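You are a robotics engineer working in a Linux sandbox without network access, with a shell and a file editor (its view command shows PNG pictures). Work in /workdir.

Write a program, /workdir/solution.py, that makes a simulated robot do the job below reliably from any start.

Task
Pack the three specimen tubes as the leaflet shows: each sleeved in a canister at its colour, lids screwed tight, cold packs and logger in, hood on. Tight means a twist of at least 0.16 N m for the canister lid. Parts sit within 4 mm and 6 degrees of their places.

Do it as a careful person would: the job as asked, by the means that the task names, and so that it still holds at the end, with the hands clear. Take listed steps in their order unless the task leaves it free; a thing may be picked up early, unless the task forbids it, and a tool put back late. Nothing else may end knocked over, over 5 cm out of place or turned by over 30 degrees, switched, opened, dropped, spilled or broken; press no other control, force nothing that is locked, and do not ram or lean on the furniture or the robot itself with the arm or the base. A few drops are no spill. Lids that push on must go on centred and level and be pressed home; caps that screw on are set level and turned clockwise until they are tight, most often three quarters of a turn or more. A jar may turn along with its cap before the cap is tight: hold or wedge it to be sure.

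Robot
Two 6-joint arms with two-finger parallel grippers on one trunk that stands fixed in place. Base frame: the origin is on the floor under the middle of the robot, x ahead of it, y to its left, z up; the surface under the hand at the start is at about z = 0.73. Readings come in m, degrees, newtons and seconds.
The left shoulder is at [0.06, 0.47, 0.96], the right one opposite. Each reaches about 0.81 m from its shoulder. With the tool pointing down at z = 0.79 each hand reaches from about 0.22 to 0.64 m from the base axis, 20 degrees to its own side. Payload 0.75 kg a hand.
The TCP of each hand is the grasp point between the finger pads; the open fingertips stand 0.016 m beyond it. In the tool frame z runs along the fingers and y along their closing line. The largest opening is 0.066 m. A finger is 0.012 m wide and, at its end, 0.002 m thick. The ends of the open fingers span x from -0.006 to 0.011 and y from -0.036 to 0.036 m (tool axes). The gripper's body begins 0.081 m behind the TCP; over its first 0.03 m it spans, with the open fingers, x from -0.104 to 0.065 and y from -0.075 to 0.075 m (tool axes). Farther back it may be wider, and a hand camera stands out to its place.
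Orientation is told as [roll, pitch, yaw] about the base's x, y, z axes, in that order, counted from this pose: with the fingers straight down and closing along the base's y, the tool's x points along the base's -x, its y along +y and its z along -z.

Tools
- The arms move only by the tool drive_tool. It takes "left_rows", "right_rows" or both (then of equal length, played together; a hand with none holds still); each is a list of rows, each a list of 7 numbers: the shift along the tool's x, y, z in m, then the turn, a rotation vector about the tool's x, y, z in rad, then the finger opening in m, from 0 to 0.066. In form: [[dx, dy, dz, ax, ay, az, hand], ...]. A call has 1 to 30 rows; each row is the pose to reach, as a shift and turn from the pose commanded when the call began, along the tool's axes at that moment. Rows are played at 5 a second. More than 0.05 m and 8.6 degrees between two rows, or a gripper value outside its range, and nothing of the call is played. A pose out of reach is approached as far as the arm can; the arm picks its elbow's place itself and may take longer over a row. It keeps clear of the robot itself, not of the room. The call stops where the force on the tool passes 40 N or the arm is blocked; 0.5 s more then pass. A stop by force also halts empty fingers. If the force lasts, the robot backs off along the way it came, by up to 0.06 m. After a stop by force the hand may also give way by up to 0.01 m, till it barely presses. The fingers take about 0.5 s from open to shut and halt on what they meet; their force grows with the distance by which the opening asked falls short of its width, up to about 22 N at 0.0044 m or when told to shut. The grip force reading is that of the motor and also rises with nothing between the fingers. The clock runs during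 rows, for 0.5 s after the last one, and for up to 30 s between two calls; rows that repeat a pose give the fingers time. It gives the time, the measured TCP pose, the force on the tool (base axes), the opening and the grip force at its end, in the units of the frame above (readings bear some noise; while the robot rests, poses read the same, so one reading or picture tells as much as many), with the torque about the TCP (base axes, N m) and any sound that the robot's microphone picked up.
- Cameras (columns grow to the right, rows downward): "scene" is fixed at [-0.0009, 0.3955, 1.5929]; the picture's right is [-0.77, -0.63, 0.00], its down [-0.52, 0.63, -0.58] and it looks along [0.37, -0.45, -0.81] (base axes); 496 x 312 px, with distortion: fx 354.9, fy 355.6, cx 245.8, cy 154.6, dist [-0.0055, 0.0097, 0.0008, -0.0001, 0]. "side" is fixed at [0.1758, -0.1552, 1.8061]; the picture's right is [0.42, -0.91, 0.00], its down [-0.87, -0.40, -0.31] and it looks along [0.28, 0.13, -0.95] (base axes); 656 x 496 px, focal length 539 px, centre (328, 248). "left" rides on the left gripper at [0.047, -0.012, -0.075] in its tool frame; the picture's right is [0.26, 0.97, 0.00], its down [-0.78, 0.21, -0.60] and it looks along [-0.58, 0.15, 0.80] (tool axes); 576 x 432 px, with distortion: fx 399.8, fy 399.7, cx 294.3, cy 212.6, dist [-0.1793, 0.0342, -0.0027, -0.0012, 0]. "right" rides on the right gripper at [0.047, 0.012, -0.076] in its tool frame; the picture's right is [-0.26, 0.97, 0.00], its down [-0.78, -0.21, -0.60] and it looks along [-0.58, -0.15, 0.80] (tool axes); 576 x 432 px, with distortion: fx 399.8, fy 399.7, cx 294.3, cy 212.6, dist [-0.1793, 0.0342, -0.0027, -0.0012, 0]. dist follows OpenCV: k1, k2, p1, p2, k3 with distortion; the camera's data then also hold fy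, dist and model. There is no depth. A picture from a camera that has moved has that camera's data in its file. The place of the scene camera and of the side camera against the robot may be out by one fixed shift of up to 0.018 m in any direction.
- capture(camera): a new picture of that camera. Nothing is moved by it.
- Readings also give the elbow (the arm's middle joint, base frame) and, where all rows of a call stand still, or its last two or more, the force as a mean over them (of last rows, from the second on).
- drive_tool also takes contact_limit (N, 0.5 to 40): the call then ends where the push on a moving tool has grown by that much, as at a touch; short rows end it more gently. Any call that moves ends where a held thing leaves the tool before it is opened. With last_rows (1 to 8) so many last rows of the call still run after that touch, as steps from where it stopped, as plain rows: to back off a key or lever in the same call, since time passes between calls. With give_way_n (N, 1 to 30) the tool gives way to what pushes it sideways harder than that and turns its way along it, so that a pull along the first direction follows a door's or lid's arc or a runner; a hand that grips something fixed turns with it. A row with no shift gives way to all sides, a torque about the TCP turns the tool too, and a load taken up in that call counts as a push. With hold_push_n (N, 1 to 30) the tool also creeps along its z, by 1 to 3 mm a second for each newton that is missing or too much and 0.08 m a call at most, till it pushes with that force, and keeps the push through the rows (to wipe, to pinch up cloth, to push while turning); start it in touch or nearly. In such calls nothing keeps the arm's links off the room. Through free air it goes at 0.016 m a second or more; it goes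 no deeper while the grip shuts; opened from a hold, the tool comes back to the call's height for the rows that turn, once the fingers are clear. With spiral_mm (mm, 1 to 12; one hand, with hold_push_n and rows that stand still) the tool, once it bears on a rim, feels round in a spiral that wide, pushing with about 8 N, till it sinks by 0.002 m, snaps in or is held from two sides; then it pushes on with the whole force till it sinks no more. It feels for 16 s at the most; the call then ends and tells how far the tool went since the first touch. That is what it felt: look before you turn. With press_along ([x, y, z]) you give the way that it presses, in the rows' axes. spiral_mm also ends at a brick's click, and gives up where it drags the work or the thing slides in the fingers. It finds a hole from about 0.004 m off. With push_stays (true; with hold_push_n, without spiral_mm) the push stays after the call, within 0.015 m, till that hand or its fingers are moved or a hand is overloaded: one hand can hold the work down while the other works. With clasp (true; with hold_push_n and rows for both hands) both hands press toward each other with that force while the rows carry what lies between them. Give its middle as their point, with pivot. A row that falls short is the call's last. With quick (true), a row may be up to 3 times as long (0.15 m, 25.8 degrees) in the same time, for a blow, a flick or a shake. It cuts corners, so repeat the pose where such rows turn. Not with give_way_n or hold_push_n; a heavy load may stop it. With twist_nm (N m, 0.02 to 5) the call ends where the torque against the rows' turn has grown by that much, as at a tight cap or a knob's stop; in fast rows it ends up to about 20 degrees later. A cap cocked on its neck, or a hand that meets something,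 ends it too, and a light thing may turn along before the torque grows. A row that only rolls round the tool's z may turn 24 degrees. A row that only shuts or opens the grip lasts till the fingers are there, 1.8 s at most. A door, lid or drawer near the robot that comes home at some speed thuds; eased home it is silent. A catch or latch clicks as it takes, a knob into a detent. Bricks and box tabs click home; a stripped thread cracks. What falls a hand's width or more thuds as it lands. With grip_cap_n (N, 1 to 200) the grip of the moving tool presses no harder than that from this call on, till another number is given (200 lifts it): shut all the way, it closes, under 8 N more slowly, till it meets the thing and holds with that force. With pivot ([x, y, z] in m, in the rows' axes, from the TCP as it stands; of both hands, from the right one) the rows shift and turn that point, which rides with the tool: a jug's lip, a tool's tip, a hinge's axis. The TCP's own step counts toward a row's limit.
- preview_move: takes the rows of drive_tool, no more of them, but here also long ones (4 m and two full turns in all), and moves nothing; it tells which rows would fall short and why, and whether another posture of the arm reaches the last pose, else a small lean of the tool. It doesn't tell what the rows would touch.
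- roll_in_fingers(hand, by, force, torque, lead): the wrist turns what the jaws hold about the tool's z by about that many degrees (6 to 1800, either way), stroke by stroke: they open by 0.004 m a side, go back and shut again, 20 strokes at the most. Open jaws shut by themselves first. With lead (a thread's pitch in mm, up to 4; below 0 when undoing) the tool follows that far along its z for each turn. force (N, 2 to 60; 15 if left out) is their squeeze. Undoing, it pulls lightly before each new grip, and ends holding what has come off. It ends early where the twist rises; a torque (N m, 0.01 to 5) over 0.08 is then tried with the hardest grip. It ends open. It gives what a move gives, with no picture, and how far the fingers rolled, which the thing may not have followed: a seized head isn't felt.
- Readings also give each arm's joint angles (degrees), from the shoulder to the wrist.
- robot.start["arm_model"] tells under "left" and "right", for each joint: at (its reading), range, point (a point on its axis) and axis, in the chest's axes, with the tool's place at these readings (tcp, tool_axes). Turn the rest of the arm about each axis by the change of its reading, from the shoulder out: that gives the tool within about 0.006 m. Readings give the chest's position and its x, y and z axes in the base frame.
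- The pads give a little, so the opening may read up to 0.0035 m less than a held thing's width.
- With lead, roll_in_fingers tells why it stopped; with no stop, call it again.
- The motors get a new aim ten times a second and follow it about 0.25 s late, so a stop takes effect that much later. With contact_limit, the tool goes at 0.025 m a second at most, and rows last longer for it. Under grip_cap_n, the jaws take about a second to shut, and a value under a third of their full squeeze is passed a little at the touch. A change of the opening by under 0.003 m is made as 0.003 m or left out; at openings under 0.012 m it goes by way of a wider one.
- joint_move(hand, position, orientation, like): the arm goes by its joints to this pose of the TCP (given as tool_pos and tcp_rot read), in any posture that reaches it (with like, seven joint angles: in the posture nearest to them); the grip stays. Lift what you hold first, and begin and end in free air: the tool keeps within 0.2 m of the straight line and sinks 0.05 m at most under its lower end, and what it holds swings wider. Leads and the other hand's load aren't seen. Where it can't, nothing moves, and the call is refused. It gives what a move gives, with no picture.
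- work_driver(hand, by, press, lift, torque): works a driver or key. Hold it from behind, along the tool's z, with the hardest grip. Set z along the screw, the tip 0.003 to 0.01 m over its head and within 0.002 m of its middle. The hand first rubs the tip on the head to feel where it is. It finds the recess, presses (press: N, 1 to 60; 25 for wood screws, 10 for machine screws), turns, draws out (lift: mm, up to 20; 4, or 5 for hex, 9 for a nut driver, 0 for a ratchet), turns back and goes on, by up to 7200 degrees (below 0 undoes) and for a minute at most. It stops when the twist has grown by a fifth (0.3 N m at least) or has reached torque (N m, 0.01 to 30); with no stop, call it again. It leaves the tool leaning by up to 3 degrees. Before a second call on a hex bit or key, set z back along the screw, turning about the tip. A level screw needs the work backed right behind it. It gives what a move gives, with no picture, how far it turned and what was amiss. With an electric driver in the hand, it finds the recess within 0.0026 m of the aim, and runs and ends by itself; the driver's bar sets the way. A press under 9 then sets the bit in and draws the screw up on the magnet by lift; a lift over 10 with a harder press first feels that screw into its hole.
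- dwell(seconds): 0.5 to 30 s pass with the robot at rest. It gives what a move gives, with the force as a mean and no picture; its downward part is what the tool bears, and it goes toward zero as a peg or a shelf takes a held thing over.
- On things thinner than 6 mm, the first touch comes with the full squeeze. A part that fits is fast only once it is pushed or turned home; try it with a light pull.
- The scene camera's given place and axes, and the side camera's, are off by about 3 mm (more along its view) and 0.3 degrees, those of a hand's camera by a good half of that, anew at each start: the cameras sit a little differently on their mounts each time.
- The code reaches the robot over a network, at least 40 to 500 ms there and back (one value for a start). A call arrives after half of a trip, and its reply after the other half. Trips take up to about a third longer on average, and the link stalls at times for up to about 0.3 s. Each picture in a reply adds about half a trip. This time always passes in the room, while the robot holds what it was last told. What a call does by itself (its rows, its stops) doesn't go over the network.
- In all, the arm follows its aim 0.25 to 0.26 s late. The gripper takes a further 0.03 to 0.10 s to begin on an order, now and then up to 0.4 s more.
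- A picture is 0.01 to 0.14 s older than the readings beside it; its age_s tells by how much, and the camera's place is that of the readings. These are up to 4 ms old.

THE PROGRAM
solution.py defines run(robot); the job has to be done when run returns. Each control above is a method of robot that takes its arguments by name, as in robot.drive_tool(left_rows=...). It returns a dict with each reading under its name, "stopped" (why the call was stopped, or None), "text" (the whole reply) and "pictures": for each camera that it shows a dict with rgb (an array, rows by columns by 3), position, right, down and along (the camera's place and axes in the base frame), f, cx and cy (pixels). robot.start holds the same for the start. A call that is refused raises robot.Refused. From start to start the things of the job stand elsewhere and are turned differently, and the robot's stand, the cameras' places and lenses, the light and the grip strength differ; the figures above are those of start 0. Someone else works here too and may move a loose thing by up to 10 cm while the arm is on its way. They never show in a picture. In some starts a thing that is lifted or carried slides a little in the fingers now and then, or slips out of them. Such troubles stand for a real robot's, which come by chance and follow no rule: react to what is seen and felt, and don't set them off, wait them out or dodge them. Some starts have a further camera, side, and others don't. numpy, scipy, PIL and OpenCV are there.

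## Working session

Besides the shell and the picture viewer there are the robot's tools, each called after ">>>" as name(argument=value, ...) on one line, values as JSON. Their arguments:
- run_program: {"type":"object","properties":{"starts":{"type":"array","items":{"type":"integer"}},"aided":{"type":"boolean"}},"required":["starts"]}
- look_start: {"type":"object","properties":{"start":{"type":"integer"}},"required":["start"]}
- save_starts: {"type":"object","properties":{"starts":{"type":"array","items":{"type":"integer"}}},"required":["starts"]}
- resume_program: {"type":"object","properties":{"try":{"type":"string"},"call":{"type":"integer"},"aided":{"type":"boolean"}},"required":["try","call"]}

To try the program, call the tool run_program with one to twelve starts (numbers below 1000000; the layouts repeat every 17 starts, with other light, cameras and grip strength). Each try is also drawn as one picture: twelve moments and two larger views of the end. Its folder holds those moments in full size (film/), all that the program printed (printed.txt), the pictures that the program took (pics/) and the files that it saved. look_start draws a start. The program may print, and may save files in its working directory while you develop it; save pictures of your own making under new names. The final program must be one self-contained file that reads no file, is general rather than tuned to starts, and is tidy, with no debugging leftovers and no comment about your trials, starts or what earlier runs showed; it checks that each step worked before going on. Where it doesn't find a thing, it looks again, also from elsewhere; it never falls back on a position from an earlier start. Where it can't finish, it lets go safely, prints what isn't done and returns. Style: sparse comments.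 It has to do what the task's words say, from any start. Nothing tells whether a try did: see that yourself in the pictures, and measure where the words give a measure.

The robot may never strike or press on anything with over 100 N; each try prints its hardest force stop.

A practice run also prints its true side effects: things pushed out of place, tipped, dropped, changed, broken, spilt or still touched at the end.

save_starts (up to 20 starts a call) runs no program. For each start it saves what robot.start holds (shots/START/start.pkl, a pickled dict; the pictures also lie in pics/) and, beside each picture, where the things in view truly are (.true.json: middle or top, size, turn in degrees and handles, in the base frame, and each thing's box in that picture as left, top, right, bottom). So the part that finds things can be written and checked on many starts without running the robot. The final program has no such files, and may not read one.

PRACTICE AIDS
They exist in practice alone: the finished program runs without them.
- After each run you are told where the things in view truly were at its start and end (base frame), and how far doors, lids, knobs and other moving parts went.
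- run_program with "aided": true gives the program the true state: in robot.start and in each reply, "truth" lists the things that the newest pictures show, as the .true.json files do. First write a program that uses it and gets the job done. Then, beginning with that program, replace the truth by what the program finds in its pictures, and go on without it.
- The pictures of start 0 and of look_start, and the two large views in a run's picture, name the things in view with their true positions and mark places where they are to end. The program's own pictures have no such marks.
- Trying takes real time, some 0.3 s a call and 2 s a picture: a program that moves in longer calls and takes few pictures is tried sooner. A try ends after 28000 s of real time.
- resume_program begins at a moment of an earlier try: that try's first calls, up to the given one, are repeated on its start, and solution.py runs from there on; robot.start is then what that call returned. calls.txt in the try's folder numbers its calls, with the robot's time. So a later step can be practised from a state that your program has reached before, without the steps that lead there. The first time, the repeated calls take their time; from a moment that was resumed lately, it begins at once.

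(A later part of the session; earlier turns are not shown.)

```bash
cd /workdir && cat src/f_plan.py
```

```text
# ---------------------------------------------------------------- planning

HOVER = 0.014
PLAY = vec(7, 3.5) * MM
STROKE_STEP = 6 * DEG


def over(x):
    return np.maximum(x, 0) ** 2


def strain(q):
    """How awkward joint angles are; inf for none."""
    a = q / DEG
    cost = (0.5 * over((-48 - a[..., 2]) / 8) + over((28 - a[..., 4]) / 15) + over((a[..., 4] - 100) / 12)
            + 0.6 * (a[..., 3] / 100) ** 2 + (a[..., 5] / 130) ** 4)
    return np.where(np.isnan(cost), np.inf, cost)


class Goal:
    """Where a part is to sit: on the mat, or sunk by depth into the tray or another part.

    It is guided over the last stretch, snug, and may be let go up to drop above its seat.
    """

    def __init__(self, T, depth=0.0, drop=0.0, inside=None, lean=False, snug=None):
        self.T, self.depth, self.drop, self.inside, self.lean = T, depth, drop, inside, lean
        self.snug = depth if snug is None else snug
        self.anchor = inside and inside.T

    def mouth(self, kind):
        return apply(self.T, (self.snug - kind.half) * EZ)

    def drift(self, kind):
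        """How far the mouth of the hole has moved since the goal was set."""
        if not self.inside:
            return np.zeros(3)
        return (apply(self.inside.T @ inv(self.anchor), self.mouth(kind)) - self.mouth(kind)) * (1, 1, 0)

    def seated(self, part):
        """The seated pose that is nearest to the part's own."""
        poses = self.T @ part.kind.turns
        return shifted(poses[np.argmax(poses[:, :3, 0] @ part.T[:3, 0])], self.drift(part.kind))

    def offset(self, part):
        """How far a part is beside and above its seat, and its angle to it."""
        d = gap(part.T, self.seated(part))
        angle = between(part.T[:3, 2], EZ) if part.kind.round else norm(d[3:])
        return norm(d[:2]), d[2], angle

    def holds(self, part):
        beside, above, angle = self.offset(part)
        return beside < 4 * MM and abs(above) < 3 * MM and angle < 5.5 * DEG

    def way_out(self, T):
        return T[..., :3, 2] if self.lean else EZ

    def variants(self, kind):
        """Poses at which the part may be let go, how far above its seat they are and what that costs."""
        found = [(self.T, 0.0, 0.0)]
        for angle in (-3, -5, -7, -9, -11, -13, 3, 5, 7, 9, 11, 13) * self.lean:
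            rise = self.depth - min(0.02, 0.005 + 0.0013 / math.tan(abs(angle) * DEG))
            mouth = apply(self.T, (self.depth - kind.half - 0.008) * EZ)
            T = turned(shifted(self.T, rise * EZ), mouth, rot(self.T[:3, 0] * angle * DEG))
            found.append((T, rise, 2 + abs(angle) / 2))
        poses, rises, costs = (np.repeat(column, len(kind.turns), 0) for column in map(np.array, zip(*found)))
        return poses @ np.tile(kind.turns, (len(found), 1, 1)), rises, costs


class Way:
    """One way for an arm to hold a part at a pose."""

    def __init__(self, arm, grip, width, T, opening, goal=None, rise=0.0):
        self.arm, self.grip, self.width, self.T, self.opening = arm, grip, width, T, opening
        self.goal, self.rise = goal, rise


class Ways:
    """For each grip the cheapest way to take a part at a goal or to leave it there.

    floor is a lower bound on each grip's cost, exact once check has tested that grip for collisions.
    """

    def __init__(self, arm, kind, goal, obstacles, grips=None, extra=0.0):
        self.arm, self.goal, self.obstacles = arm, goal, obstacles
        self.grips, self.widths, costs = grips or (kind.grips, kind.widths, kind.costs / 2)
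        self.poses, self.rises, pose_costs = goal.variants(kind)
        tilt = between(np.einsum('vij,gj->gvi', self.poses[:, :3, :3], self.grips[:, :3, 2]), -EZ)
        self.costs = np.full(tilt.shape, np.inf)
        g, v = np.nonzero(tilt < 78 * DEG)
        tools = self.poses[v] @ self.grips[g]
        cost = strain(arm.solve(tools))
        fine = cost < np.inf
        g, v, tools, cost = g[fine], v[fine], tools[fine], cost[fine]
        lifted = shifted(tools, (goal.depth + HOVER - self.rises[v])[:, None] * goal.way_out(self.poses[v]))
        cost = np.maximum(cost, np.maximum(strain(arm.solve(lifted)), strain(arm.solve(backed(tools, 0.04)))))
        self.costs[g, v] = cost + 0.6 * (tilt[g, v] / (45 * DEG)) ** 2 + costs[g] + pose_costs[v] + extra
        self.floor = self.costs.min(1)
        self.best = {}

    def check(self, g):
        self.floor[g], self.best[g] = np.inf, None
        openings = np.minimum(self.widths[g] + 2 * PLAY, FULL_OPEN)
        drops = np.arange(0, self.goal.drop + 1e-6, 0.004)
        order = np.argsort(self.costs[g])
        for batch in np.array_split(order, len(order) // 4 + 1):
            batch = batch[self.costs[g, batch] < self.floor[g]]
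            if not len(batch):
                break
            poses = self.poses[batch, None]
            poses = shifted(poses, drops[:, None] * self.goal.way_out(poses))
            q = self.arm.solve(poses @ self.grips[g])
            shut = clearance(apply(poses @ self.grips[g], finger_points(self.widths[g])), 0.0, self.obstacles, 0.01)
            for k, opening in enumerate(openings):
                room = np.nan_to_num(np.minimum(shut, clearance(*self.arm.spheres(q, opening), self.obstacles, 0.01))) / MM
                cost = self.costs[g, batch, None] + drops / 0.012 + over((6 - room) / 4) + 0.5 * k
                cost[(room < 1.2) | np.isnan(q[..., 0]) | (self.rises[batch, None] * drops > 0)] = np.inf
                i, j = np.unravel_index(cost.argmin(), cost.shape)
                if cost[i, j] < self.floor[g]:
                    self.floor[g] = cost[i, j]
                    self.best[g] = Way(self.arm, self.grips[g], self.widths[g], poses[i, j], opening, self.goal,
                                       self.rises[batch[i]] + drops[j])
                if self.floor[g] < self.costs[g, batch[0]] + 0.5:
                    break


class InHand:
    """Stands in for the Ways to take a part that an arm already holds."""

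    def __init__(self, arm):
        self.arm, self.floor, self.grips = arm, np.zeros(1), inv(arm.hold)[None]
        self.best = {0: Way(arm, inv(arm.hold), arm.width, None, min(arm.width + 0.014, FULL_OPEN))}


def cheapest(tables, bound=np.inf, barred=()):
    """The cost and the ways of the grip that suits all tables best, if that costs less than bound."""
    while True:
        total = sum(table.floor for table in tables)
        total[list(barred)] = np.inf
        g = int(total.argmin())
        if total[g] >= bound:
            return np.inf, None, None
        unchecked = [table for table in tables if g not in table.best]
        if not unchecked:
            return total[g], [table.best[g] for table in tables], g
        unchecked[0].check(g)


def alike(grips, grip):
    return (norm(grips[:, :3, 3] - grip[:3, 3]) < 0.007) & (norm(grips[:, :3, 1:3] - grip[:3, 1:3]).max(1) < 0.15)


def ranked(table, count, bound):
    """The cheapest ways that differ clearly from each other, with their costs."""
    found, barred = [], []
    while len(found) < count:
        cost, ways, _ = cheapest([table], bound, barred)
        if ways is None:
            break
        found.append((cost, ways[0]))
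        barred += list(np.flatnonzero(alike(table.grips, ways[0].grip)))
    return found


class Plan:
    """How to take a part, and then either where to leave it or how to pass it to the other hand."""

    def __init__(self, cost=np.inf, take=None, leave=None, meet=None):
        self.cost, self.take, self.leave, self.meet = cost, take, leave, meet


class Planner:
    def __init__(self, sight, arms):
        self.sight, self.arms = sight, arms
        self.unseen = [Body(slab(ZONE[:, 0] / MM, ZONE[:, 1] / MM, 0, 135, SLATE))]

    def obstacles(self, *without):
        return [b for b in self.sight.fixtures + [LEAFLET] + self.sight.parts + self.unseen if b not in without]

    def where_it_is(self, part):
        """The goal that describes a resting part: depth is how far it has to rise to be free."""
        rises = np.arange(0.01, 0.1, 0.004)
        holders = self.sight.fixtures + [p for p in self.sight.parts if p.placed and p is not part]
        room = clearance(apply(shifted(part.T, rises[:, None] * EZ), part.kind.skin), 0.0, holders)
        return Goal(part.T, rises[np.argmax(room > 0.006)] - 0.004)

    def spots(self, part):
        """Free places on the mat to stand a part on, the handiest for both arms first."""
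        xy = grid(np.arange(-0.16, 0.11, 0.015), np.arange(-0.2, 0.33, 0.015))
        room = clearance(np.c_[xy, np.full(len(xy), 0.021)][:, None], 0.0, self.obstacles(part, MAT, TABLE), 0.08)
        reach = np.max([norm(xy - arm.base[:2, 3]) for arm in self.arms], 0)
        cost = np.where(room > norm(part.shape.hi[:2]) + 0.008, reach - 1.5 * room, np.inf)
        for _ in range(4):
            k = cost.argmin()
            if cost[k] < np.inf:
                for yaw in [0] if part.kind.round else np.arange(0, 360 / len(part.kind.turns), 30) * DEG:
                    yield Goal(pose(np.r_[xy[k], MAT_TOP * MM + part.kind.half], rz(yaw)))
            cost[norm(xy - xy[k]) < 0.06] = np.inf

    def plan(self, part, goal, barred=()):
        """The cheapest start toward a goal: straight, by way of the mat, or from hand to hand."""
        kind, obstacles = part.kind, self.obstacles(part)
        arms = [part.holder] if part.holder else self.arms
        held = part.holder and (inv(part.holder.hold)[None], [part.holder.width], np.zeros(1))
        start = None if held else self.where_it_is(part)
        takes = {arm: InHand(arm) if held else Ways(arm, kind, start, obstacles) for arm in arms}
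        for way in barred:
            if way.arm in takes and not held:
                near = alike(kind.grips, way.grip)
                takes[way.arm].costs[near] += 1
                takes[way.arm].floor[near] += 1
        finals = {arm: Ways(arm, kind, goal, obstacles) for arm in self.arms}
        best = Plan()
        for arm in arms:
            final = Ways(arm, kind, goal, obstacles, held) if held else finals[arm]
            cost, ways, _ = cheapest([takes[arm], final], min(best.cost, 14))
            best = Plan(cost, *ways) if ways else best
        onward = {arm: [finals[arm]] for arm in self.arms}
        if best.cost > kind.detour + 1 and kind is not HOOD:
            for spot in self.spots(part) if kind.stands else ():
                rest = min(cheapest([Ways(arm, kind, spot, obstacles), finals[arm]], 12)[0] for arm in self.arms)
                if rest + kind.detour > best.cost:
                    continue
                for arm in arms:
                    leave = Ways(arm, kind, spot, obstacles, held, rest + kind.detour)
                    cost, ways, _ = cheapest([takes[arm], leave], min(best.cost, 20))
                    best = Plan(cost, *ways) if ways else best
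                if len(onward[arms[0].other]) < 2 and rest < np.inf:
                    for arm in self.arms:
                        onward[arm].append(Ways(arm, kind, spot, obstacles, extra=rest + kind.detour))
                if best.cost < rest + kind.detour + 1.2 < kind.detour + 4:
                    break
            for arm in arms:
                best = self.passing(kind, takes[arm], onward[arm.other], best)
        return best

    def passing(self, kind, takes, onward, best):
        """A plan that passes the part to the other hand, if there is one better than best."""
        toll = 3.0 if not kind.stands else 5.0
        gives = ranked(takes, 40, min(best.cost - toll, 8))
        if not gives:
            return best
        bound = min(best.cost - toll - gives[0][0], 14)
        gets = [found for table in onward for found in ranked(table, 40, bound)]
        giver = takes.arm
        pairs = sorted(((a + b + toll, give, get) for a, give in gives for b, get in gets), key=lambda p: p[0])
        tries = 0
        for cost, give, get in pairs:
            if cost > best.cost - 0.3 or tries > 12:
                break
            grips = kind.turns @ get.grip
            grips = grips[between(grips[:, :3, 2], give.grip[:3, 2]) > 60 * DEG]
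            if not len(grips) or norm(grips[:, :3, 3] - give.grip[:3, 3]).max() < 0.014:
                continue
            pts = apply(grips, np.vstack([finger_points(get.width), finger_points(get.width + 0.014), PALM]))
            room = clearance(pts, 0.0, [Body(gripper_shape(round(w, 3)), give.grip)
                                        for w in (give.width, give.opening)], 0.012) / MM
            if room.max() < 4.5:
                continue
            tries += 1
            awkward, T, k = self.meeting(giver, give.grip, grips[room >= 4.5], over((11 - room[room >= 4.5]) / 5))
            if cost + awkward < best.cost:
                meet = Way(giver.other, grips[room >= 4.5][k], get.width, T, get.width + 0.014)
                best = Plan(cost + awkward, give, meet=meet)
        return best

    def meeting(self, giver, grip, others, costs):
        """The handiest pose in the air for a part in one grip to be taken by one of the others."""
        middle = (giver.base[:3, 3] + giver.other.base[:3, 3]) / 2
        places = vec(middle[0], middle[1], 0) + grid((0.26, 0.33), (-0.06, 0, 0.06), (0.24,))
        R = leaning(*(grid(np.arange(-20, 141, 20) * -giver.side, np.arange(0, 111, 18), np.arange(-90, 91, 22.5))
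                      * DEG).T)
        tools = pose(places[:, None], R).reshape(-1, 4, 4)
        first = giver.solve(tools)
        handy = np.maximum(strain(first), strain(giver.solve(backed(tools, 0.06)))) < 2
        tools, first = tools[handy], first[handy]
        parts = tools @ inv(grip)
        taking = parts[:, None] @ others
        second = giver.other.solve(taking)
        cost = (strain(first)[:, None] + np.maximum(strain(second), strain(giver.other.solve(backed(taking, 0.07))))
                + costs + 0.15 * between(parts[:, :3, 2], EZ)[:, None] ** 2)
        for i, k in zip(*np.unravel_index(np.argsort(cost, None)[:30], cost.shape)):
            if cost[i, k] == np.inf:
                break
            room = [clearance(*arm.spheres(q, 0.04), self.obstacles(giver.part))
                    for arm, q in ((giver, first[i]), (giver.other, second[i, k]))]
            apart = clearance(giver.other.links(second[i, k]), LINK_RADII, giver.bodies(first[i], 0.04))
            if min(room) > 0.03 and apart > 0.02:
                return cost[i, k] / 2, parts[i], k
        return np.inf, None, None

    def raised(self, arm, q, rise):
        """A tool pose higher than at q, drawn in as far as the arm needs; None if there is none."""
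        T = shifted(arm.tool(q), rise * EZ)
        inward = unit((arm.base[:3, 3] - T[:3, 3]) * (1, 1, 0))
        found = shifted(T, np.arange(0, 1.5 * rise, 0.01)[:, None] * inward)
        found = found[~np.isnan(arm.solve(found)[:, 0])]
        return found[0] if len(found) else None

    def route(self, arm, goal):
        """Rows of joint angles on a free way to goal: straight up, across and straight down; None if there is none."""
        obstacles = self.obstacles(arm.part) + arm.other.bodies()
        load = (arm.hold, arm.part.kind) if arm.part else ()
        opening = arm.width if arm.part else max(arm.width, arm.opening)

        def room(q):
            return clearance(*arm.spheres(q, opening, *load), obstacles, 0.025)

        def exits(q, sideways):
            """Straight ways out from q, each with its cost and the room at its end."""
            here, start = room(q), arm.tool(q)
            ends = [(rise, self.raised(arm, q, rise)) for rise in (0.025, 0.05, 0.08, 0.12, 0.17, 0.23)]
            if sideways:
                ways = [-start[:3, 2], unit(EZ - start[:3, 2]), *unit(rz(np.arange(6) * 60 * DEG)[:, :, 0] + 0.3 * EZ)]
                ends += [(2 * length, shifted(start, length * way)) for way in ways for length in (0.05, 0.11)]
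            found = [(0.0, q[None], here)]
            for cost, T in ends:
                rows = np.full((1, 6), np.nan) if T is None else arm.line(start, T, 0.02)
                rooms = room(rows) if not np.isnan(rows).any() else [-1]
                if min(rooms) > min(here - 0.002, 0.006):
                    found.append((cost, np.vstack([q, rows]), rooms[-1]))
            return found

        def free(a, b, near_a, near_b):
            q = np.linspace(a, b, 3 + int(np.abs(b - a) @ vec(50, 50, 35, 15, 18, 8)))
            at = arm.tool(q)[:, :3, 3]
            need = np.minimum(near_a - 0.002 + 0.2 * norm(at - at[0]), near_b - 0.002 + 0.2 * norm(at - at[-1]))
            return np.all(room(q) >= np.minimum(need, 0.02))

        if clearance(*arm.spheres(goal, opening, *load), arm.other.bodies()) < 0.004:
            return None
        for sideways in (False, True):
            ups, downs = exits(arm.q, sideways), exits(goal, sideways)
            pairs = sorted(itertools.product(ups, downs), key=lambda p: sum(c - 6 * min(r, 0.015) for c, _, r in p))
            for (_, up, a), (_, down, b) in pairs[:80]:
                if free(up[-1], down[-1], a, b):
                    return np.vstack([up[1:], arm.swing(up[-1], down[-1]), down[-2::-1]])
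            vias = np.array([arm.home, self.tucked(arm, goal), self.tucked(arm, arm.q)])
            if sideways:
                scatter = np.random.default_rng(0).normal(0, 20 * DEG, (12, 1, 6))
                vias = np.clip((vias + scatter).reshape(-1, 6), Q_LOW + 0.1, Q_HIGH - 0.1)
            for via in vias[room(vias) > 0.02]:
                up = next((rows for _, rows, r in ups if free(rows[-1], via, r, 0.025)), None)
                down = up is not None and next((rows for _, rows, r in downs if free(via, rows[-1], 0.025, r)), False)
                if down is not False:
                    return np.vstack([up[1:], arm.swing(up[-1], via), arm.swing(via, down[-1]), down[-2::-1]])
        return None

    def tucked(self, arm, q):
        return np.r_[q[0], arm.home[1:3], q[3] / 2, (q[4] + arm.home[4]) / 2, q[5]]

    def way_back(self, arm, T, opening, part, others=()):
        """A tool pose clear of a part, from which open fingers slide straight onto it to T."""
        found = []
        for share, length in itertools.product((0, 0.35, 0.7, 1), (0.065, 0.05, 0.035)):
            back = unit(share * EZ - (1 - share) * T[:3, 2]) * length
            q = arm.solve(shifted(T, np.linspace(0.2, 1, 5)[:, None] * back))
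            if not np.isnan(q).any():
                spheres = arm.spheres(q, opening)
                room = clearance(*spheres, self.obstacles(part) + list(others), 0.01).min()
                free = clearance(spheres[0][-1], spheres[1], [part], 0.015)
                found.append((share - 25 * length - 400 * room - 100 * free + 0.3 * strain(q[-1]), back))
        if not found:
            raise Setback(f'no room for the {arm.name} hand at the {part.kind.name}')
        return shifted(T, min(found, key=lambda f: f[0])[1])

    def stroke(self, lid):
        """An arm and its tool poses for the longest handy clockwise turn of a lid."""
        yaws = -np.arange(0, 2 * math.pi - 1e-6, STROKE_STEP)
        high = (np.abs(apply(LID.grips, vec(2, 0, 4) * MM)[:, 2] - 0.01) < 1e-6) & (LID.costs < 0.1)
        grips = LID.grips[high & (LID.grips[:, 2, 2] < -0.4)]
        tools = pose(lid.at, rz(yaws)) @ grips[:, None]
        runs = []
        for arm in self.arms:
            q = arm.solve(tools)
            cost = np.maximum(strain(q), strain(arm.solve(shifted(tools, 0.03 * EZ))))
            fine = cost < 4
            fine[fine] = clearance(*arm.spheres(q[fine], 0.062), self.obstacles(lid), 0.01) > 3 * MM
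            for g, start in zip(*np.nonzero(fine)):
                span = (start + np.arange(26)) % len(yaws)
                smooth = np.r_[True, np.abs(np.diff(q[g, span], axis=0)).max(1) < 20 * DEG]
                span = span[:np.argmin(np.r_[fine[g, span] & smooth, False])]
                price = 3 * between(grips[g, :3, 2], -EZ) + 0.5 * cost[g, span].mean() - len(span) / 4
                runs.append((price, arm, tools[g, span]))
        runs = [run for run in runs if len(run[2]) > 4]
        if not runs:
            raise Setback('no room to turn the lid')
        return min(runs, key=lambda run: run[0])[1:]

    def lay_down(self, arm):
        """A tool pose at which what the arm holds rests on a free place, turned about the vertical at most."""
        part = arm.part
        xy = grid(np.arange(-0.18, 0.11, 0.02), np.arange(-0.4, 0.41, 0.02))
        places = np.c_[xy, np.full(len(xy), MAT_TOP * MM + part.kind.height(part.T))]
        poses = pose(places[:, None], rz(np.arange(0, 360, 30) * DEG) @ part.T[:3, :3]).reshape(-1, 4, 4)
        tools = poses @ inv(arm.hold)
        q = arm.solve(tools)
        cost = np.maximum(strain(q), strain(arm.solve(shifted(tools, 0.03 * EZ))))
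        fine = np.flatnonzero(cost < 4)
        room = np.minimum(clearance(apply(poses[fine], part.kind.skin), 0.0, self.obstacles(part, MAT, TABLE)),
                          3 * clearance(*arm.spheres(q[fine], min(arm.width + 0.014, FULL_OPEN)), self.obstacles(part)))
        if not np.any(room > 0.004):
            raise Setback(f'no room to set the {part.kind.name} down')
        return tools[fine[np.argmax(room - 0.003 * cost[fine])]]

    def push(self, part):
        """An arm and a tool pose that sets its shut fingertips on top of a part."""
        top = part.at + part.T[:3, 2] * part.kind.half * np.sign(part.T[2, 2])
        R = leaning(*(grid(np.arange(-90, 91, 15), np.arange(0, 61, 10), np.arange(-90, 91, 30)) * DEG).T)
        tools = pose(top - R @ FINGERTIP, R)
        found = []
        for arm in self.arms:
            q = arm.solve(shifted(tools[:, None], vec(-0.02, 0.03)[:, None] * EZ))
            cost = strain(q).max(1) + 2 * between(R[:, :, 2], -EZ) ** 2
            for k in np.argsort(cost)[:min(np.isfinite(cost).sum(), 60)]:
                if clearance(*arm.spheres(q[k], 0.0), self.obstacles(part), 0.01).min() > 3 * MM:
                    found.append((cost[k], arm, tools[k]))
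                    break
        if not found:
            raise Setback(f'no room to press the {part.kind.name}')
        return min(found, key=lambda f: f[0])[1:]

    def vantages(self, arm, target, taste, others=(), distances=(0.2, 0.25, 0.3, 0.36, 0.42)):
        """A few joint angles from which the hand's camera sees target; taste prices direction and distance."""
        outward = target - arm.base[:3, 3]
        turns = grid(np.arange(-75, 76, 15), np.arange(-40, 71, 10), np.arange(-75, 76, 25)) * DEG
        R = leaning(math.atan2(outward[1], outward[0]) + turns[:, 0], turns[:, 1], turns[:, 2])
        views = R @ arm.mount[:3, :3] @ unit(vec(0, -0.1, 1))
        far = np.array(distances)[:, None]
        eyes = target - far[..., None] * views
        q = arm.solve(pose(eyes - R @ arm.mount[:3, 3], R))
        cost = 0.5 * strain(q) + np.nan_to_num(taste(views, far, q) + 0.25 * norm(q - arm.q))
        camera = arm.tool() @ arm.mount
        to = target - camera[:3, 3]
        aimed = between(unit(to), camera[:3, :3] @ unit(vec(0, -0.15, 1))) < 17 * DEG
        cost = np.r_[cost.ravel(), taste(unit(to), norm(to), arm.q) - 0.5 if aimed else np.inf]
        q, eyes = np.vstack([q.reshape(-1, 6), arm.q]), np.vstack([eyes.reshape(-1, 3), camera[:3, 3]])
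        order = np.argsort(cost)[:min(np.isfinite(cost).sum(), 1500)]
        marks, given = target + grid(*[(-0.012, 0.012)] * 3), []
        for batch in np.array_split(order, len(order) // 20 + 1):
            room = clearance(*arm.spheres(q[batch], FULL_OPEN), self.obstacles() + list(others), 0.04)
            for k in batch[room > 0.032]:
                met = trace(list(others) + [LEAFLET] + [p for p in self.sight.parts if p.kind is HOOD and not p.holder
                                                        and norm(p.at[:2] - target[:2]) > 0.14],
                            eyes[k], unit(marks - eyes[k]))[0]
                if np.mean(met < norm(marks - eyes[k]) - 0.015) < 0.3 and all(norm(eyes[k] - e) > 0.05 for e in given):
                    yield arm.q if k == len(q) - 1 else q[k]
                    given.append(eyes[k])
                    if len(given) > 4:
                        return
```

```bash
cd /workdir && cat src/g_job.py
```

```text
# ---------------------------------------------------------------- looking about and moving

SIDES = (np.array([[-0.22, 0.15], [0.12, 0.49]]), np.array([[-0.25, -0.53], [0.08, -0.05]]))
NEEDED = {LID: 3, CANISTER: 3, SLEEVE: 3, **{kind: 1 for kind in TUBES.values()}, HOOD: 1, PACK: 4, LOGGER: 1}


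def from_direction(direction, distance):
    """A taste for views along a direction and from a distance."""
    return lambda views, far, q: 6 * between(views, unit(direction)) ** 2 + ((far - distance) / 0.1) ** 2


def check(stopped):
    if stopped:
        raise Setback(stopped)


class Scout:
    """Moves the arms through free air and finds the parts."""

    def __init__(self, robot):
        world, score = find_bench(Picture(robot.start['pictures']['scene']))
        note('bench', show(world), round(score, 2))  #dev
        self.arms = self.left, self.right = [Arm(robot, name, world) for name in ('left', 'right')]
        self.left.other, self.right.other = self.right, self.left
        self.sight = Sight()
        self.planner = Planner(self.sight, self.arms)
        self.missing = []

    def move(self, arm, goal, may_ask=True):
        """Goes to joint angles through free air; it may ask the other arm to make room."""
        if np.isnan(goal).any():
            raise Setback(f'out of the {arm.name} arm\'s reach')
        if np.array_equal(goal, arm.q):
            return
        arm.regain_track()
        rows = self.planner.route(arm, goal)
        if rows is None and may_ask:
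            self.move(arm.other, arm.other.home, False)
            rows = self.planner.route(arm, goal)
        if rows is None:
            raise Setback(f'no free way for the {arm.name} arm')
        note('move', arm.name, len(rows), goal / DEG)  #dev
        check(arm.play(rows, free=True))

    def park(self, arm):
        if norm(arm.q - arm.home) > 0.1:
            self.move(arm, arm.home)

    def view(self, arm, target, taste):
        q = next(self.planner.vantages(arm, target, taste), None)
        if q is None:
            raise Setback(f'no view for the {arm.name} hand')
        if not arm.part:
            arm.opening = FULL_OPEN
        self.move(arm, q)
        return self.sight.look(arm)

    def calibrate(self, arm):
        """Looks at the tray with the wrist in several postures."""
        pics = []
        for q4, q5, q6 in ((0, 80, 50), (35, 70, 10), (-25, 60, 100), (0, 100, -10), (20, 90, 80), (-30, 80, 30)):
            wrist = vec(q4 * -arm.side, q5, q6 * -arm.side) * DEG

            def taste(views, far, q):
                return (2 * between(views, -EZ) ** 2 + ((far - 0.28) / 0.1) ** 2
                        + 2 * norm((q[..., 3:] - wrist) * (1, 1.5, 0.8)) ** 2)

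            pics.append(self.view(arm, vec(-0.02, 0.03 * arm.side, 0.05), taste))
            note('calibrate', arm.name, pics[-1].sure, round(pics[-1].support, 2), arm.q / DEG)  #dev
            if sum(pic.sure for pic in pics) == 4:
                return [pic for pic in pics if pic.sure]
        raise Setback(f'the {arm.name} camera does not find the tray')

    def scan(self, box, slant=vec(0, 0, 0), arm=None):
        """Pictures from above that between them show all of an area."""
        cells = grid(*(np.linspace(a, b, int((b - a) / 0.03) + 2) for a, b in box.T), [0.04])
        around = cells[:, None] + grid((-0.025, 0.025), (-0.025, 0.025), [0])
        near = norm(cells[:, None] - cells) < 0.1
        need, pics = np.ones(len(cells)), []
        while len(pics) < 7 and (near @ need).max() > (2.5 if pics else 0):
            k = (near @ need * need).argmax()
            target = np.average(cells, 0, near[k] * need)
            hand = arm or (self.left if target[1] > 0 else self.right)
            pic = self.view(hand, target, from_direction(slant - EZ, 0.35))
            eye = pic.T[:3, 3]
            hidden = trace(pic.screens, eye, unit(around.reshape(-1, 3) - eye))[2].reshape(-1, 4) >= 0
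            need[(pic.within(pic.project(around)) & ~hidden).all(1)] = 0
            need[near[k]] *= 0.7
            pics.append(pic)
        return pics

    def lack(self, kind):
        return NEEDED[kind] - sum(part.kind is kind for part in self.sight.parts)

    def hunt(self, kinds, pics, box=ZONE):
        """Adds the parts that are lacking: first those in their racks, then standing ones, then lying ones."""
        for stage, kind in itertools.product(range(3), kinds):
            ups = (None, kind.ups[:1], kind.ups[1:])[stage]
            if self.lack(kind) and ups != ():
                found = (self.sight.hunt(kind, self.lack(kind), pics, ups, box) if stage else
                         self.sight.hunt_at_home(kind, self.lack(kind), pics))
                for part in found:
                    part.pics = pics
                    note('found', kind.name, show(part.T), round(part.merit, 2))  #dev

    def survey(self):
        """Calibrates both arms and finds what there is; returns the colours of the pockets."""
        self.park(self.left)
        of_tray, pics = [], []
        for arm, side in ((self.right, SIDES[1]), (self.left, SIDES[0])):
            of_tray += self.calibrate(arm)
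            pics += self.scan(side, arm=arm)
            self.park(arm)
        labels = self.sight.read_labels(of_tray)
        self.hunt(NEEDED, pics)
        self.search(ZONE)
        self.planner.unseen = []
        return labels

    def search(self, box):
        """Looks for lacking parts in an area, then all over the bench and from other directions."""
        for area, slant in ((box, vec(0, 0, 0)), (ZONE, vec(0.3, 0, 0)), (ZONE, vec(-0.1, 0.3, 0))):
            for half in (np.clip(area, (-1, -0.02), (1, 1)), np.clip(area, (-1, -1), (1, 0.02))):
                lacking = [kind for kind in NEEDED if self.lack(kind)]
                if lacking and np.ptp(half[:, 1]) > 0.04:
                    note('search', [kind.name for kind in lacking], half.ravel())  #dev
                    self.hunt(lacking, self.scan(half, slant), half + [[-0.03], [0.03]])

    def lose(self, part):
        note('lose', part.kind.name, show(part.T))  #dev
        self.sight.parts.remove(part)
        self.missing.append(part)

    def views_of(self, target):
        """Close pictures of a place from two directions."""
        arm = self.left if target[1] > 0 else self.right
        return [self.view(arm, target, from_direction(vec(0.15, y, -1), 0.25)) for y in (-0.35, 0.35)]

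    def find_again(self):
        """Looks for the lost parts: below where they were last, round about, and then everywhere."""
        while self.missing:
            lost = self.missing[0]
            box = np.clip(lost.at[:2] + [[-0.12], [0.12]], *ZONE)
            self.planner.unseen = [Body(slab(*(box.T / MM), 0, 100, SLATE))]
            try:
                if self.lack(lost.kind):
                    pics = self.views_of(np.r_[lost.at[:2], min(lost.at[2], ground(lost.at) + 0.03)])
                    self.sight.hunt_below(lost, pics)
                    self.search(box)
            finally:
                self.planner.unseen = []
            self.missing.pop(0)


# ---------------------------------------------------------------- handling the parts

SQUEEZE = {SLEEVE: 10}
SEATED = covariance((1, 1, 3), 1.5)
NUDGED = covariance((0.8, 0.8, 0.2), (0.15, 0.15, 0.4))
SLEEVE_SEAT, TUBE_SEAT, LID_SET, LID_TIGHT = 28, 34, 81.8, 76.5
THREAD_TURN, TWIST, LID_OPENING = 720 * DEG, 0.26, 0.062


def held_doubt(tool, part):
    """How a part may sit in the fingers: it slides along the pads and pivots between them."""
    R = tool[:3, :3]
    J = np.hstack([np.vstack([R, 0 * R]), twists(R.T, tool[:3, 3], part.at)])
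    return J @ covariance((2.5, 1.2, 2.5), (1.2, 4, 1.5)) @ J.T


def held_fit(sight, part, pics, tool, beliefs):
    """Fits a held part from where it is believed to be, and from where it may have slid or swung to."""
    starts = beliefs + [shifted(turned(beliefs[-1], tool[:3, 3], rot(tool[:3, 1] * pivot * DEG)), -slide * MM * EZ)
                        for pivot, slide in ((0, 7), (10, 0), (-10, 0), (0, 14), (20, 4), (-20, 4), (0, 21))]
    return sight.best_fit(part, pics, starts, held_doubt(tool, part), 0.04 if len(pics) > 1 else 0.15)


def seat(place, kind, floor, R=EYE):
    return pose(vec(*place, floor) * MM + kind.half * EZ, R)


class Handler(Scout):
    """Picks parts up, passes them on and puts them in."""

    def grasp(self, arm, part, way):
        """Shuts the fingers and checks that the part is between them."""
        arm.set_fingers(0, SQUEEZE.get(part.kind, 200))
        note('grasp', part.kind.name, round(arm.width / MM, 1))  #dev
        if not -0.007 < arm.width - way.width < 0.003:
            arm.set_fingers(way.opening)
            return False
        tool = arm.tool()
        part.T = shifted(part.T, tool[:3, 1] * (tool[:3, 1] @ (tool[:3, 3] - part.at)))
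        arm.take(part)
        return True

    def measure(self, arm, pics):
        """Finds from pictures how the part sits in the hand; returns how far its foot was from where it was thought."""
        part, tool = arm.part, arm.tool()
        before = part.T
        beliefs = [before] if arm.hold is arm.first_hold else [before, tool @ arm.first_hold]
        merit = held_fit(self.sight, part, pics, tool, beliefs)
        note('measure', part.kind.name, len(pics), round(merit, 2), part.seen, mmdeg(gap(part.T, before)), show(part.T))  #dev
        if merit < (0.2 if len(pics) > 1 else 0.45):
            part.T = before
        arm.take(part)
        return norm(apply(part.T - before, -part.kind.half * EZ))

    def straddle(self, arm, T):
        """Comes down round a part as wide as the fingers open: one goes first and pushes it clear of the other."""
        outward = T[:3, 1] * np.sign(T[:3, 1] @ (T[:3, 3] * (3, 1, 0)))
        tip = apply(T, FINGERTIP) + FULL_OPEN / 2 * outward
        rolled = shifted(turned(T, tip, rot(unit(np.cross(EZ, outward)) * 10 * DEG)), 0.002 * EZ)
        poses = [shifted(rolled, d) for d in (0.005 * outward + 0.018 * EZ, 0.005 * outward, -0.0015 * outward)]
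        check(arm.trail(poses + [shifted(T, -0.004 * outward)], 0.005))

    def pick(self, part, way):
        arm, planned = way.arm, part.T
        arm.opening = way.opening
        back = self.planner.way_back(arm, way.T @ way.grip, way.opening, part)
        self.move(arm, arm.solve(back))
        pic = self.sight.look(arm)
        merit = self.sight.merit(part, [pic], covariance((3, 3, 1), (1, 1, 4)))
        note('pick', part.kind.name, arm.name, round(merit, 2), part.seen, mmdeg(gap(part.T, planned)), show(part.T), 'tilt', round(between((way.T @ way.grip)[:3, 2], -EZ) / DEG))  #dev
        if merit < 0.25:
            part.T = planned
            self.lose(part)
            raise Setback(f'the {part.kind.name} is no longer where it was')
        for other in self.sight.gone(pic):
            self.lose(other)
        if self.missing:
            raise Setback('something has been moved')
        T = part.T @ inv(planned) @ way.T @ way.grip
        if way.width < FULL_OPEN - 0.003:
            check(arm.glide(T, 0.01, free=True))
        else:
            self.straddle(arm, T)
        note('at grip', mmdeg(gap(arm.tool(), T)), arm.force)  #dev
        if not self.grasp(arm, part, way):
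            self.lose(part)
            arm.glide(back)
            raise Setback(f'missed the {part.kind.name}')
        check(arm.glide(shifted(arm.tool(), (way.goal.depth + HOVER) * EZ), 0.01))
        self.measure(arm, [self.sight.look(arm)])

    def hand_over(self, part, way):
        giver, taker = way.arm.other, way.arm
        self.move(giver, giver.solve(way.T @ inv(giver.hold)))
        taker.opening = way.opening
        self.move(taker, taker.solve(backed(part.T @ way.grip, 0.06)))
        self.measure(giver, [self.sight.look(taker), self.sight.look(giver)])
        back = taker.tool()
        check(taker.glide(part.T @ way.grip, 0.008, free=True))
        if not self.grasp(taker, part, way):
            taker.glide(back)
            raise Setback(f'missed the {part.kind.name} in the other hand')
        giver.give_up()
        giver.set_fingers(giver.width + 0.014)
        start = giver.tool()
        for length in (0.06, 0.075, 0.09):
            check(giver.glide(backed(start, length)))
            room = clearance(apply(giver.tool(), finger_points(giver.width)), 0.0, [part])
            note('  gave', round(room / MM), giver.force)  #dev
            if room > 0.006:
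                break
        self.measure(taker, [self.sight.look(taker), self.sight.look(giver)])

    def post_watcher(self, arm, target, postures):
        """Brings the other hand's camera to where it sees target from the side; False if it can't get there."""
        closing = unit(arm.tool()[:3, 1] * (1, 1, 0))
        watcher, distance = arm.other, 0.14 + 1.3 * arm.part.shape.radius

        def taste(views, far, q):
            across = 1 - (unit(views * (1, 1, 0)) @ closing) ** 2
            return 8 * (between(views, -EZ) - 55 * DEG) ** 2 + 1.2 * across + ((far - distance) / 0.1) ** 2

        watcher.opening = FULL_OPEN
        bodies = [body for q in postures for body in arm.bodies(q)]
        for q in self.planner.vantages(watcher, target, taste, bodies):
            if q is watcher.q or self.planner.route(watcher, q) is not None:
                self.move(watcher, q, False)
                return True
        return False

    def put(self, part, way):
        """Lowers the part into its place under the eyes of both hands, and lets go."""
        arm, goal, kind = way.arm, way.goal, part.kind

        def tool_at(height, aside=0):
            """The tool's pose with the part so high above its seat."""
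            shift = (height - way.rise) * goal.way_out(way.T) + goal.drift(kind) + aside
            return shifted(way.T, shift) @ inv(arm.hold)

        def sinks(height, aside=0):
            stopped = arm.glide(tool_at(height, aside), 0.005)
            short = arm.miss(tool_at(height, aside), apply(arm.hold, -kind.half * EZ))
            note('  down to', round(height / MM), 'miss', short / MM, arm.force, stopped)  #dev
            if stopped and 'left the tool' in stopped:
                raise Setback(stopped)
            return not stopped and short[2] > -0.006

        def enters(aside):
            check(arm.settle(tool_at(goal.snug + 0.006, aside), apply(arm.hold, -kind.half * EZ)))
            return sinks(max(way.rise, goal.snug - 0.013), aside)

        hover = goal.depth + HOVER
        self.move(arm, arm.solve(tool_at(hover)))
        postures = [arm.q, arm.solve(tool_at(way.rise)), arm.solve(backed(tool_at(way.rise), 0.04))]
        watched = goal.inside is not None and self.post_watcher(arm, goal.mouth(kind) + 0.015 * EZ, postures)
        eyes = [arm, arm.other] if watched else [arm]
        note('put', kind.name, arm.name, len(eyes), show(way.T), 'rise', round(way.rise / MM), 'tilt', round(between(tool_at(0)[:3, 2], -EZ) / DEG))  #dev
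        for attempt in range(3):
            for _ in range(3):
                pics = [self.sight.look(eye) for eye in eyes]
                if goal.inside:
                    self.sight.follow(goal.inside, pics, NUDGED)
                    note('  inside', show(goal.inside.T))  #dev
                if self.measure(arm, pics) < 0.003:
                    break
                check(arm.glide(tool_at(hover), free=True))
            around = 0.0018 * rz((np.arange(4) * 90 + 45 * attempt) * DEG)[:, :, 0]
            if any(enters(aside) for aside in [0, *around[:4 * attempt]]):
                if way.rise >= goal.snug - 0.013 or sinks(way.rise):
                    break
            check(arm.glide(tool_at(hover)))
            arm.regain_track()
        else:
            raise Setback(f'the {kind.name} does not go in')
        part.goal = goal
        self.let_go(arm, way.opening)
        self.locate(part, [self.sight.look(eye) for eye in eyes], way.rise)

    def let_go(self, arm, opening):
        part = arm.part
        arm.set_fingers(opening)
        arm.give_up()
        check(arm.glide(self.planner.way_back(arm, arm.tool(), opening, part)))

    def locate(self, part, pics, highest):
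        """Finds a part that was left at its goal, or up to some height above it."""
        left, seated = part.T, part.goal.seated(part)
        starts = [shifted(seated, height * EZ) for height in np.arange(0, highest + 0.012, 0.007)] + [left]
        merit = self.sight.best_fit(part, pics, starts, SEATED)
        note('left', part.kind.name, round(merit, 2), part.seen, mmdeg(gap(part.T, seated)))  #dev
        if merit < 0.4 or not part.goal.holds(part):
            merit = self.sight.best_fit(part, pics + self.views_of(part.at), starts, SEATED)
            note('left again', part.kind.name, round(merit, 2), part.seen, mmdeg(gap(part.T, seated)))  #dev
        if merit < 0.27:
            part.T = left
            self.lose(part)
            raise Setback(f'the {part.kind.name} is not where it was left')

    def press(self, part):
        """Pushes a part that stands proud of its seat down with the shut fingertips."""
        arm, T = self.planner.push(part)
        above = shifted(T, 0.03 * EZ)
        arm.opening = 0.0
        self.move(arm, arm.solve(above))
        travel = part.goal.offset(part)[1]
        arm.glide(shifted(T, -(travel + 0.015) * EZ), 0.006)
        note('press', part.kind.name, round(travel / MM), arm.miss(T, FINGERTIP) / MM, arm.force)  #dev
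        check(arm.glide(above))
        self.locate(part, self.views_of(part.at), travel)

    def recover(self):
        """After a setback: notes what has left the fingers, and lifts the hands clear."""
        for arm in self.arms:
            part = arm.part
            if part:
                arm.set_fingers(0, SQUEEZE.get(part.kind, 200))
                if arm.width < 0.008:
                    arm.give_up()
                    self.lose(part)
            if arm.adrift:
                T = self.planner.raised(arm, arm.q, 0.05)
                if T is not None:
                    arm.glide(T)

    def persist(self, action, *args, tries=8):
        """Repeats an action until it gives a result; gives up after so many setbacks."""
        for _ in range(4 * tries):
            try:
                self.find_again()
                result = action(*args)
                if result:
                    return result
            except Setback as setback:
                note('SETBACK', setback)  #dev
                tries -= 1
                self.recover()
                if not tries:
                    raise
        raise Setback('no progress')

    def bring(self, kind, goal, rank=lambda part: abs(part.at[1]), tries=8):
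        """Takes a loose part of a kind to a goal, and returns it once it sits there."""
        barred, pressed, chosen = [], [], []

        def advance():
            loose = sorted((p for p in self.sight.parts if p.kind is kind and not p.placed),
                           key=lambda p: (not p.holder, norm((p.at - goal.T[:3, 3])[:2]) > 0.06, p not in chosen, rank(p)))
            if not loose:
                self.search(ZONE)
                raise Setback(f'no {kind.name} is to be seen')
            part = loose[0]
            if not part.holder:
                beside, above, _ = goal.offset(part)
                if goal.holds(part):
                    part.goal, part.placed = goal, True
                    return part
                if beside < 0.008 and 0 < above < goal.snug - 0.004 and not kind.stands and len(pressed) < 2:
                    part.goal = goal
                    pressed.append(part)
                    return self.press(part)
            for part in loose[:1] if part.holder else loose:
                plan = self.planner.plan(part, goal, barred)
                if plan.take:
                    chosen[:] = [part]
                    return self.carry_out(part, plan, barred)
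            if part.holder:
                self.set_down(part.holder)
            raise Setback(f'no {kind.name} can be brought')

        return self.persist(advance, tries=tries)

    def carry_out(self, part, plan, barred):
        """Does the next stage of a plan; a grip that fails is added to barred."""
        note('plan', part.kind.name, round(plan.cost, 1), 'held' * bool(part.holder), 'meet' if plan.meet else 'goal' if plan.leave.goal.inside else 'spot')  #dev
        try:
            if not part.holder:
                self.pick(part, plan.take)
            elif plan.meet:
                self.hand_over(part, plan.meet)
            else:
                self.put(part, plan.leave)
        except Setback:
            barred.append(plan.take)
            raise

    def set_down(self, arm):
        """Lowers what a hand holds onto the freest place that it reaches, whichever way up it is, and lets go."""
        part = arm.part
        T = self.planner.lay_down(arm)
        self.move(arm, arm.solve(shifted(T, 0.03 * EZ)))
        arm.glide(T, 0.006)
        self.let_go(arm, min(arm.width + 0.014, FULL_OPEN))
        self.lose(part)


# ---------------------------------------------------------------- the job

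class Packer(Handler):
    def turn(self, lid, angle, squeeze):
        """Turns a lid clockwise by an angle, or back if that is negative; returns the turn and if it met resistance."""
        arm, tools = self.planner.stroke(lid)
        tools = tools[:int(abs(angle) / STROKE_STEP) + 2][::1 if angle > 0 else -1]
        arm.opening = LID_OPENING
        self.move(arm, arm.solve(shifted(tools[0], 0.035 * EZ)))
        planned = lid.at
        self.sight.follow(lid, [self.sight.look(arm)], SEATED)
        tools = shifted(tools, (lid.at - planned) * (1, 1, 0))
        forth, back = arm.solve(shifted(tools, -0.004 * np.sign(angle) * EZ)), arm.solve(tools[::-1])
        reached = ~np.isnan(forth + back[::-1]).any(1)
        check(arm.settle(tools[reached][0]))
        done, stopped = 0.0, None
        while not stopped and done < abs(angle):
            if done:
                check(arm.play(back[reached[::-1]]))
            arm.set_fingers(0, squeeze)
            start = arm.tool()
            if abs(arm.width - 0.051) > 0.005:
                stopped = 'missed the lid'
            else:
                stopped = arm.play(forth[reached], twist_nm=TWIST if angle > 0 else 2 * TWIST)
            done += max(abs(gap(arm.tool(), start)[5]), DEG)
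            note('stroke', arm.name, 'tilt', round(between(start[:3, 2], -EZ) / DEG), round(done / DEG), round(arm.width / MM, 1), mmdeg(gap(arm.tool(), start))[:3], arm.moment, stopped)  #dev
            arm.set_fingers(LID_OPENING)
        check(arm.glide(shifted(arm.tool(), 0.04 * EZ)))
        self.sight.best_fit(lid, [self.sight.look(arm)], [shifted(lid.T, -k * MM * EZ) for k in (0, 3, 6)], SEATED, 0)
        note('lid', show(lid.T))  #dev
        if stopped and 'torque' not in stopped:
            raise Setback(stopped)
        return done, bool(stopped)

    def close(self, canister):
        """Sets a lid on a canister and screws it down until it withstands the twist with the hardest grip."""
        goal = Goal(seat(canister.at[:2] / MM, LID, LID_SET), 0.042, 0.0, canister, snug=0.009)
        for _ in range(3):
            lid, total = self.bring(LID, goal), 0.0
            for _ in range(8):
                down = lid.at[2] - LID.half < (LID_TIGHT + 2) * MM
                angle, squeeze = (36 * DEG, 200) if down else (max(THREAD_TURN - total, 0) + 60 * DEG, 14)
                done, firm = self.persist(self.turn, lid, angle, squeeze, tries=3)
                total += done
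                if firm and done < 30 * DEG:
                    break
            if down and firm:
                return
            self.persist(self.turn, lid, -min(total, THREAD_TURN) - 60 * DEG, 200, tries=3)
            lid.placed = False
            self.persist(self.take_off, lid)
        raise Setback('the lid does not screw down')

    def take_off(self, lid):
        plan = self.planner.plan(lid, lid.goal)
        if not plan.take:
            raise Setback('the lid cannot be taken off')
        self.pick(lid, plan.take)
        return True

    def steps(self):
        """Does the steps of the leaflet; yields the name of each before it is begun."""
        yield 'finding the parts'
        labels, tray = self.persist(self.survey, tries=3), self.sight.tray
        pockets = list(zip(POCKETS, labels))[::-1]
        yield 'canisters in the pockets'
        canisters = [self.bring(CANISTER, Goal(seat(place, CANISTER, TRAY_FLOOR), 0.035, 0.012, tray))
                     for place, _ in pockets]
        yield 'sleeves in the canisters'
        sleeves = [self.bring(SLEEVE, Goal(seat(c.at[:2] / MM, SLEEVE, SLEEVE_SEAT), 0.063, 0.02, c)) for c in canisters]
        yield 'tubes in the sleeves'
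        for sleeve, (_, colour) in zip(sleeves, pockets):
            self.bring(TUBES[colour], Goal(seat(sleeve.at[:2] / MM, TUBES[colour], TUBE_SEAT), 0.07, 0.02, sleeve))
        yield 'lids screwed tight'
        for canister in canisters:
            self.close(canister)
        yield 'cold packs in'
        for place in sorted(SLOTS, key=lambda p: (-p[1], -p[0])):
            self.bring(PACK, Goal(seat(place, PACK, TRAY_FLOOR, ACROSS), 0.035, 0.02, tray, lean=True),
                       lambda part: abs(part.T[2, 2]) > 0.5)
        yield 'logger in'
        self.bring(LOGGER, Goal(seat(LOGGER_SLOT, LOGGER, TRAY_FLOOR, ACROSS), 0.035, 0.02, tray))
        yield 'hood on'
        self.bring(HOOD, Goal(seat((0, 0), HOOD, LEDGE, ACROSS.T), 0.09, 0.0, tray, snug=0.015))

    def withdraw(self, arm):
        if arm.part:
            self.set_down(arm)
        self.missing = []
        self.park(arm)
        return True


STEPS = ['finding the parts', 'canisters in the pockets', 'sleeves in the canisters', 'tubes in the sleeves',
         'lids screwed tight', 'cold packs in', 'logger in', 'hood on']


def run(robot):
    packer, step = Packer(robot), STEPS[0]
    try:
        for step in packer.steps():
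            note('STEP', step)  #dev
        print('Packed: all steps are done.')
    except Setback as setback:
        print(f'Stopped ({setback}). Not done: {", ".join(STEPS[STEPS.index(step):])}.')
    packer.missing = []
    for arm in packer.arms:
        try:
            packer.persist(packer.withdraw, arm, tries=2)
        except Setback as setback:
            print(f'The {arm.name} arm stays where it is: {setback}.')
```

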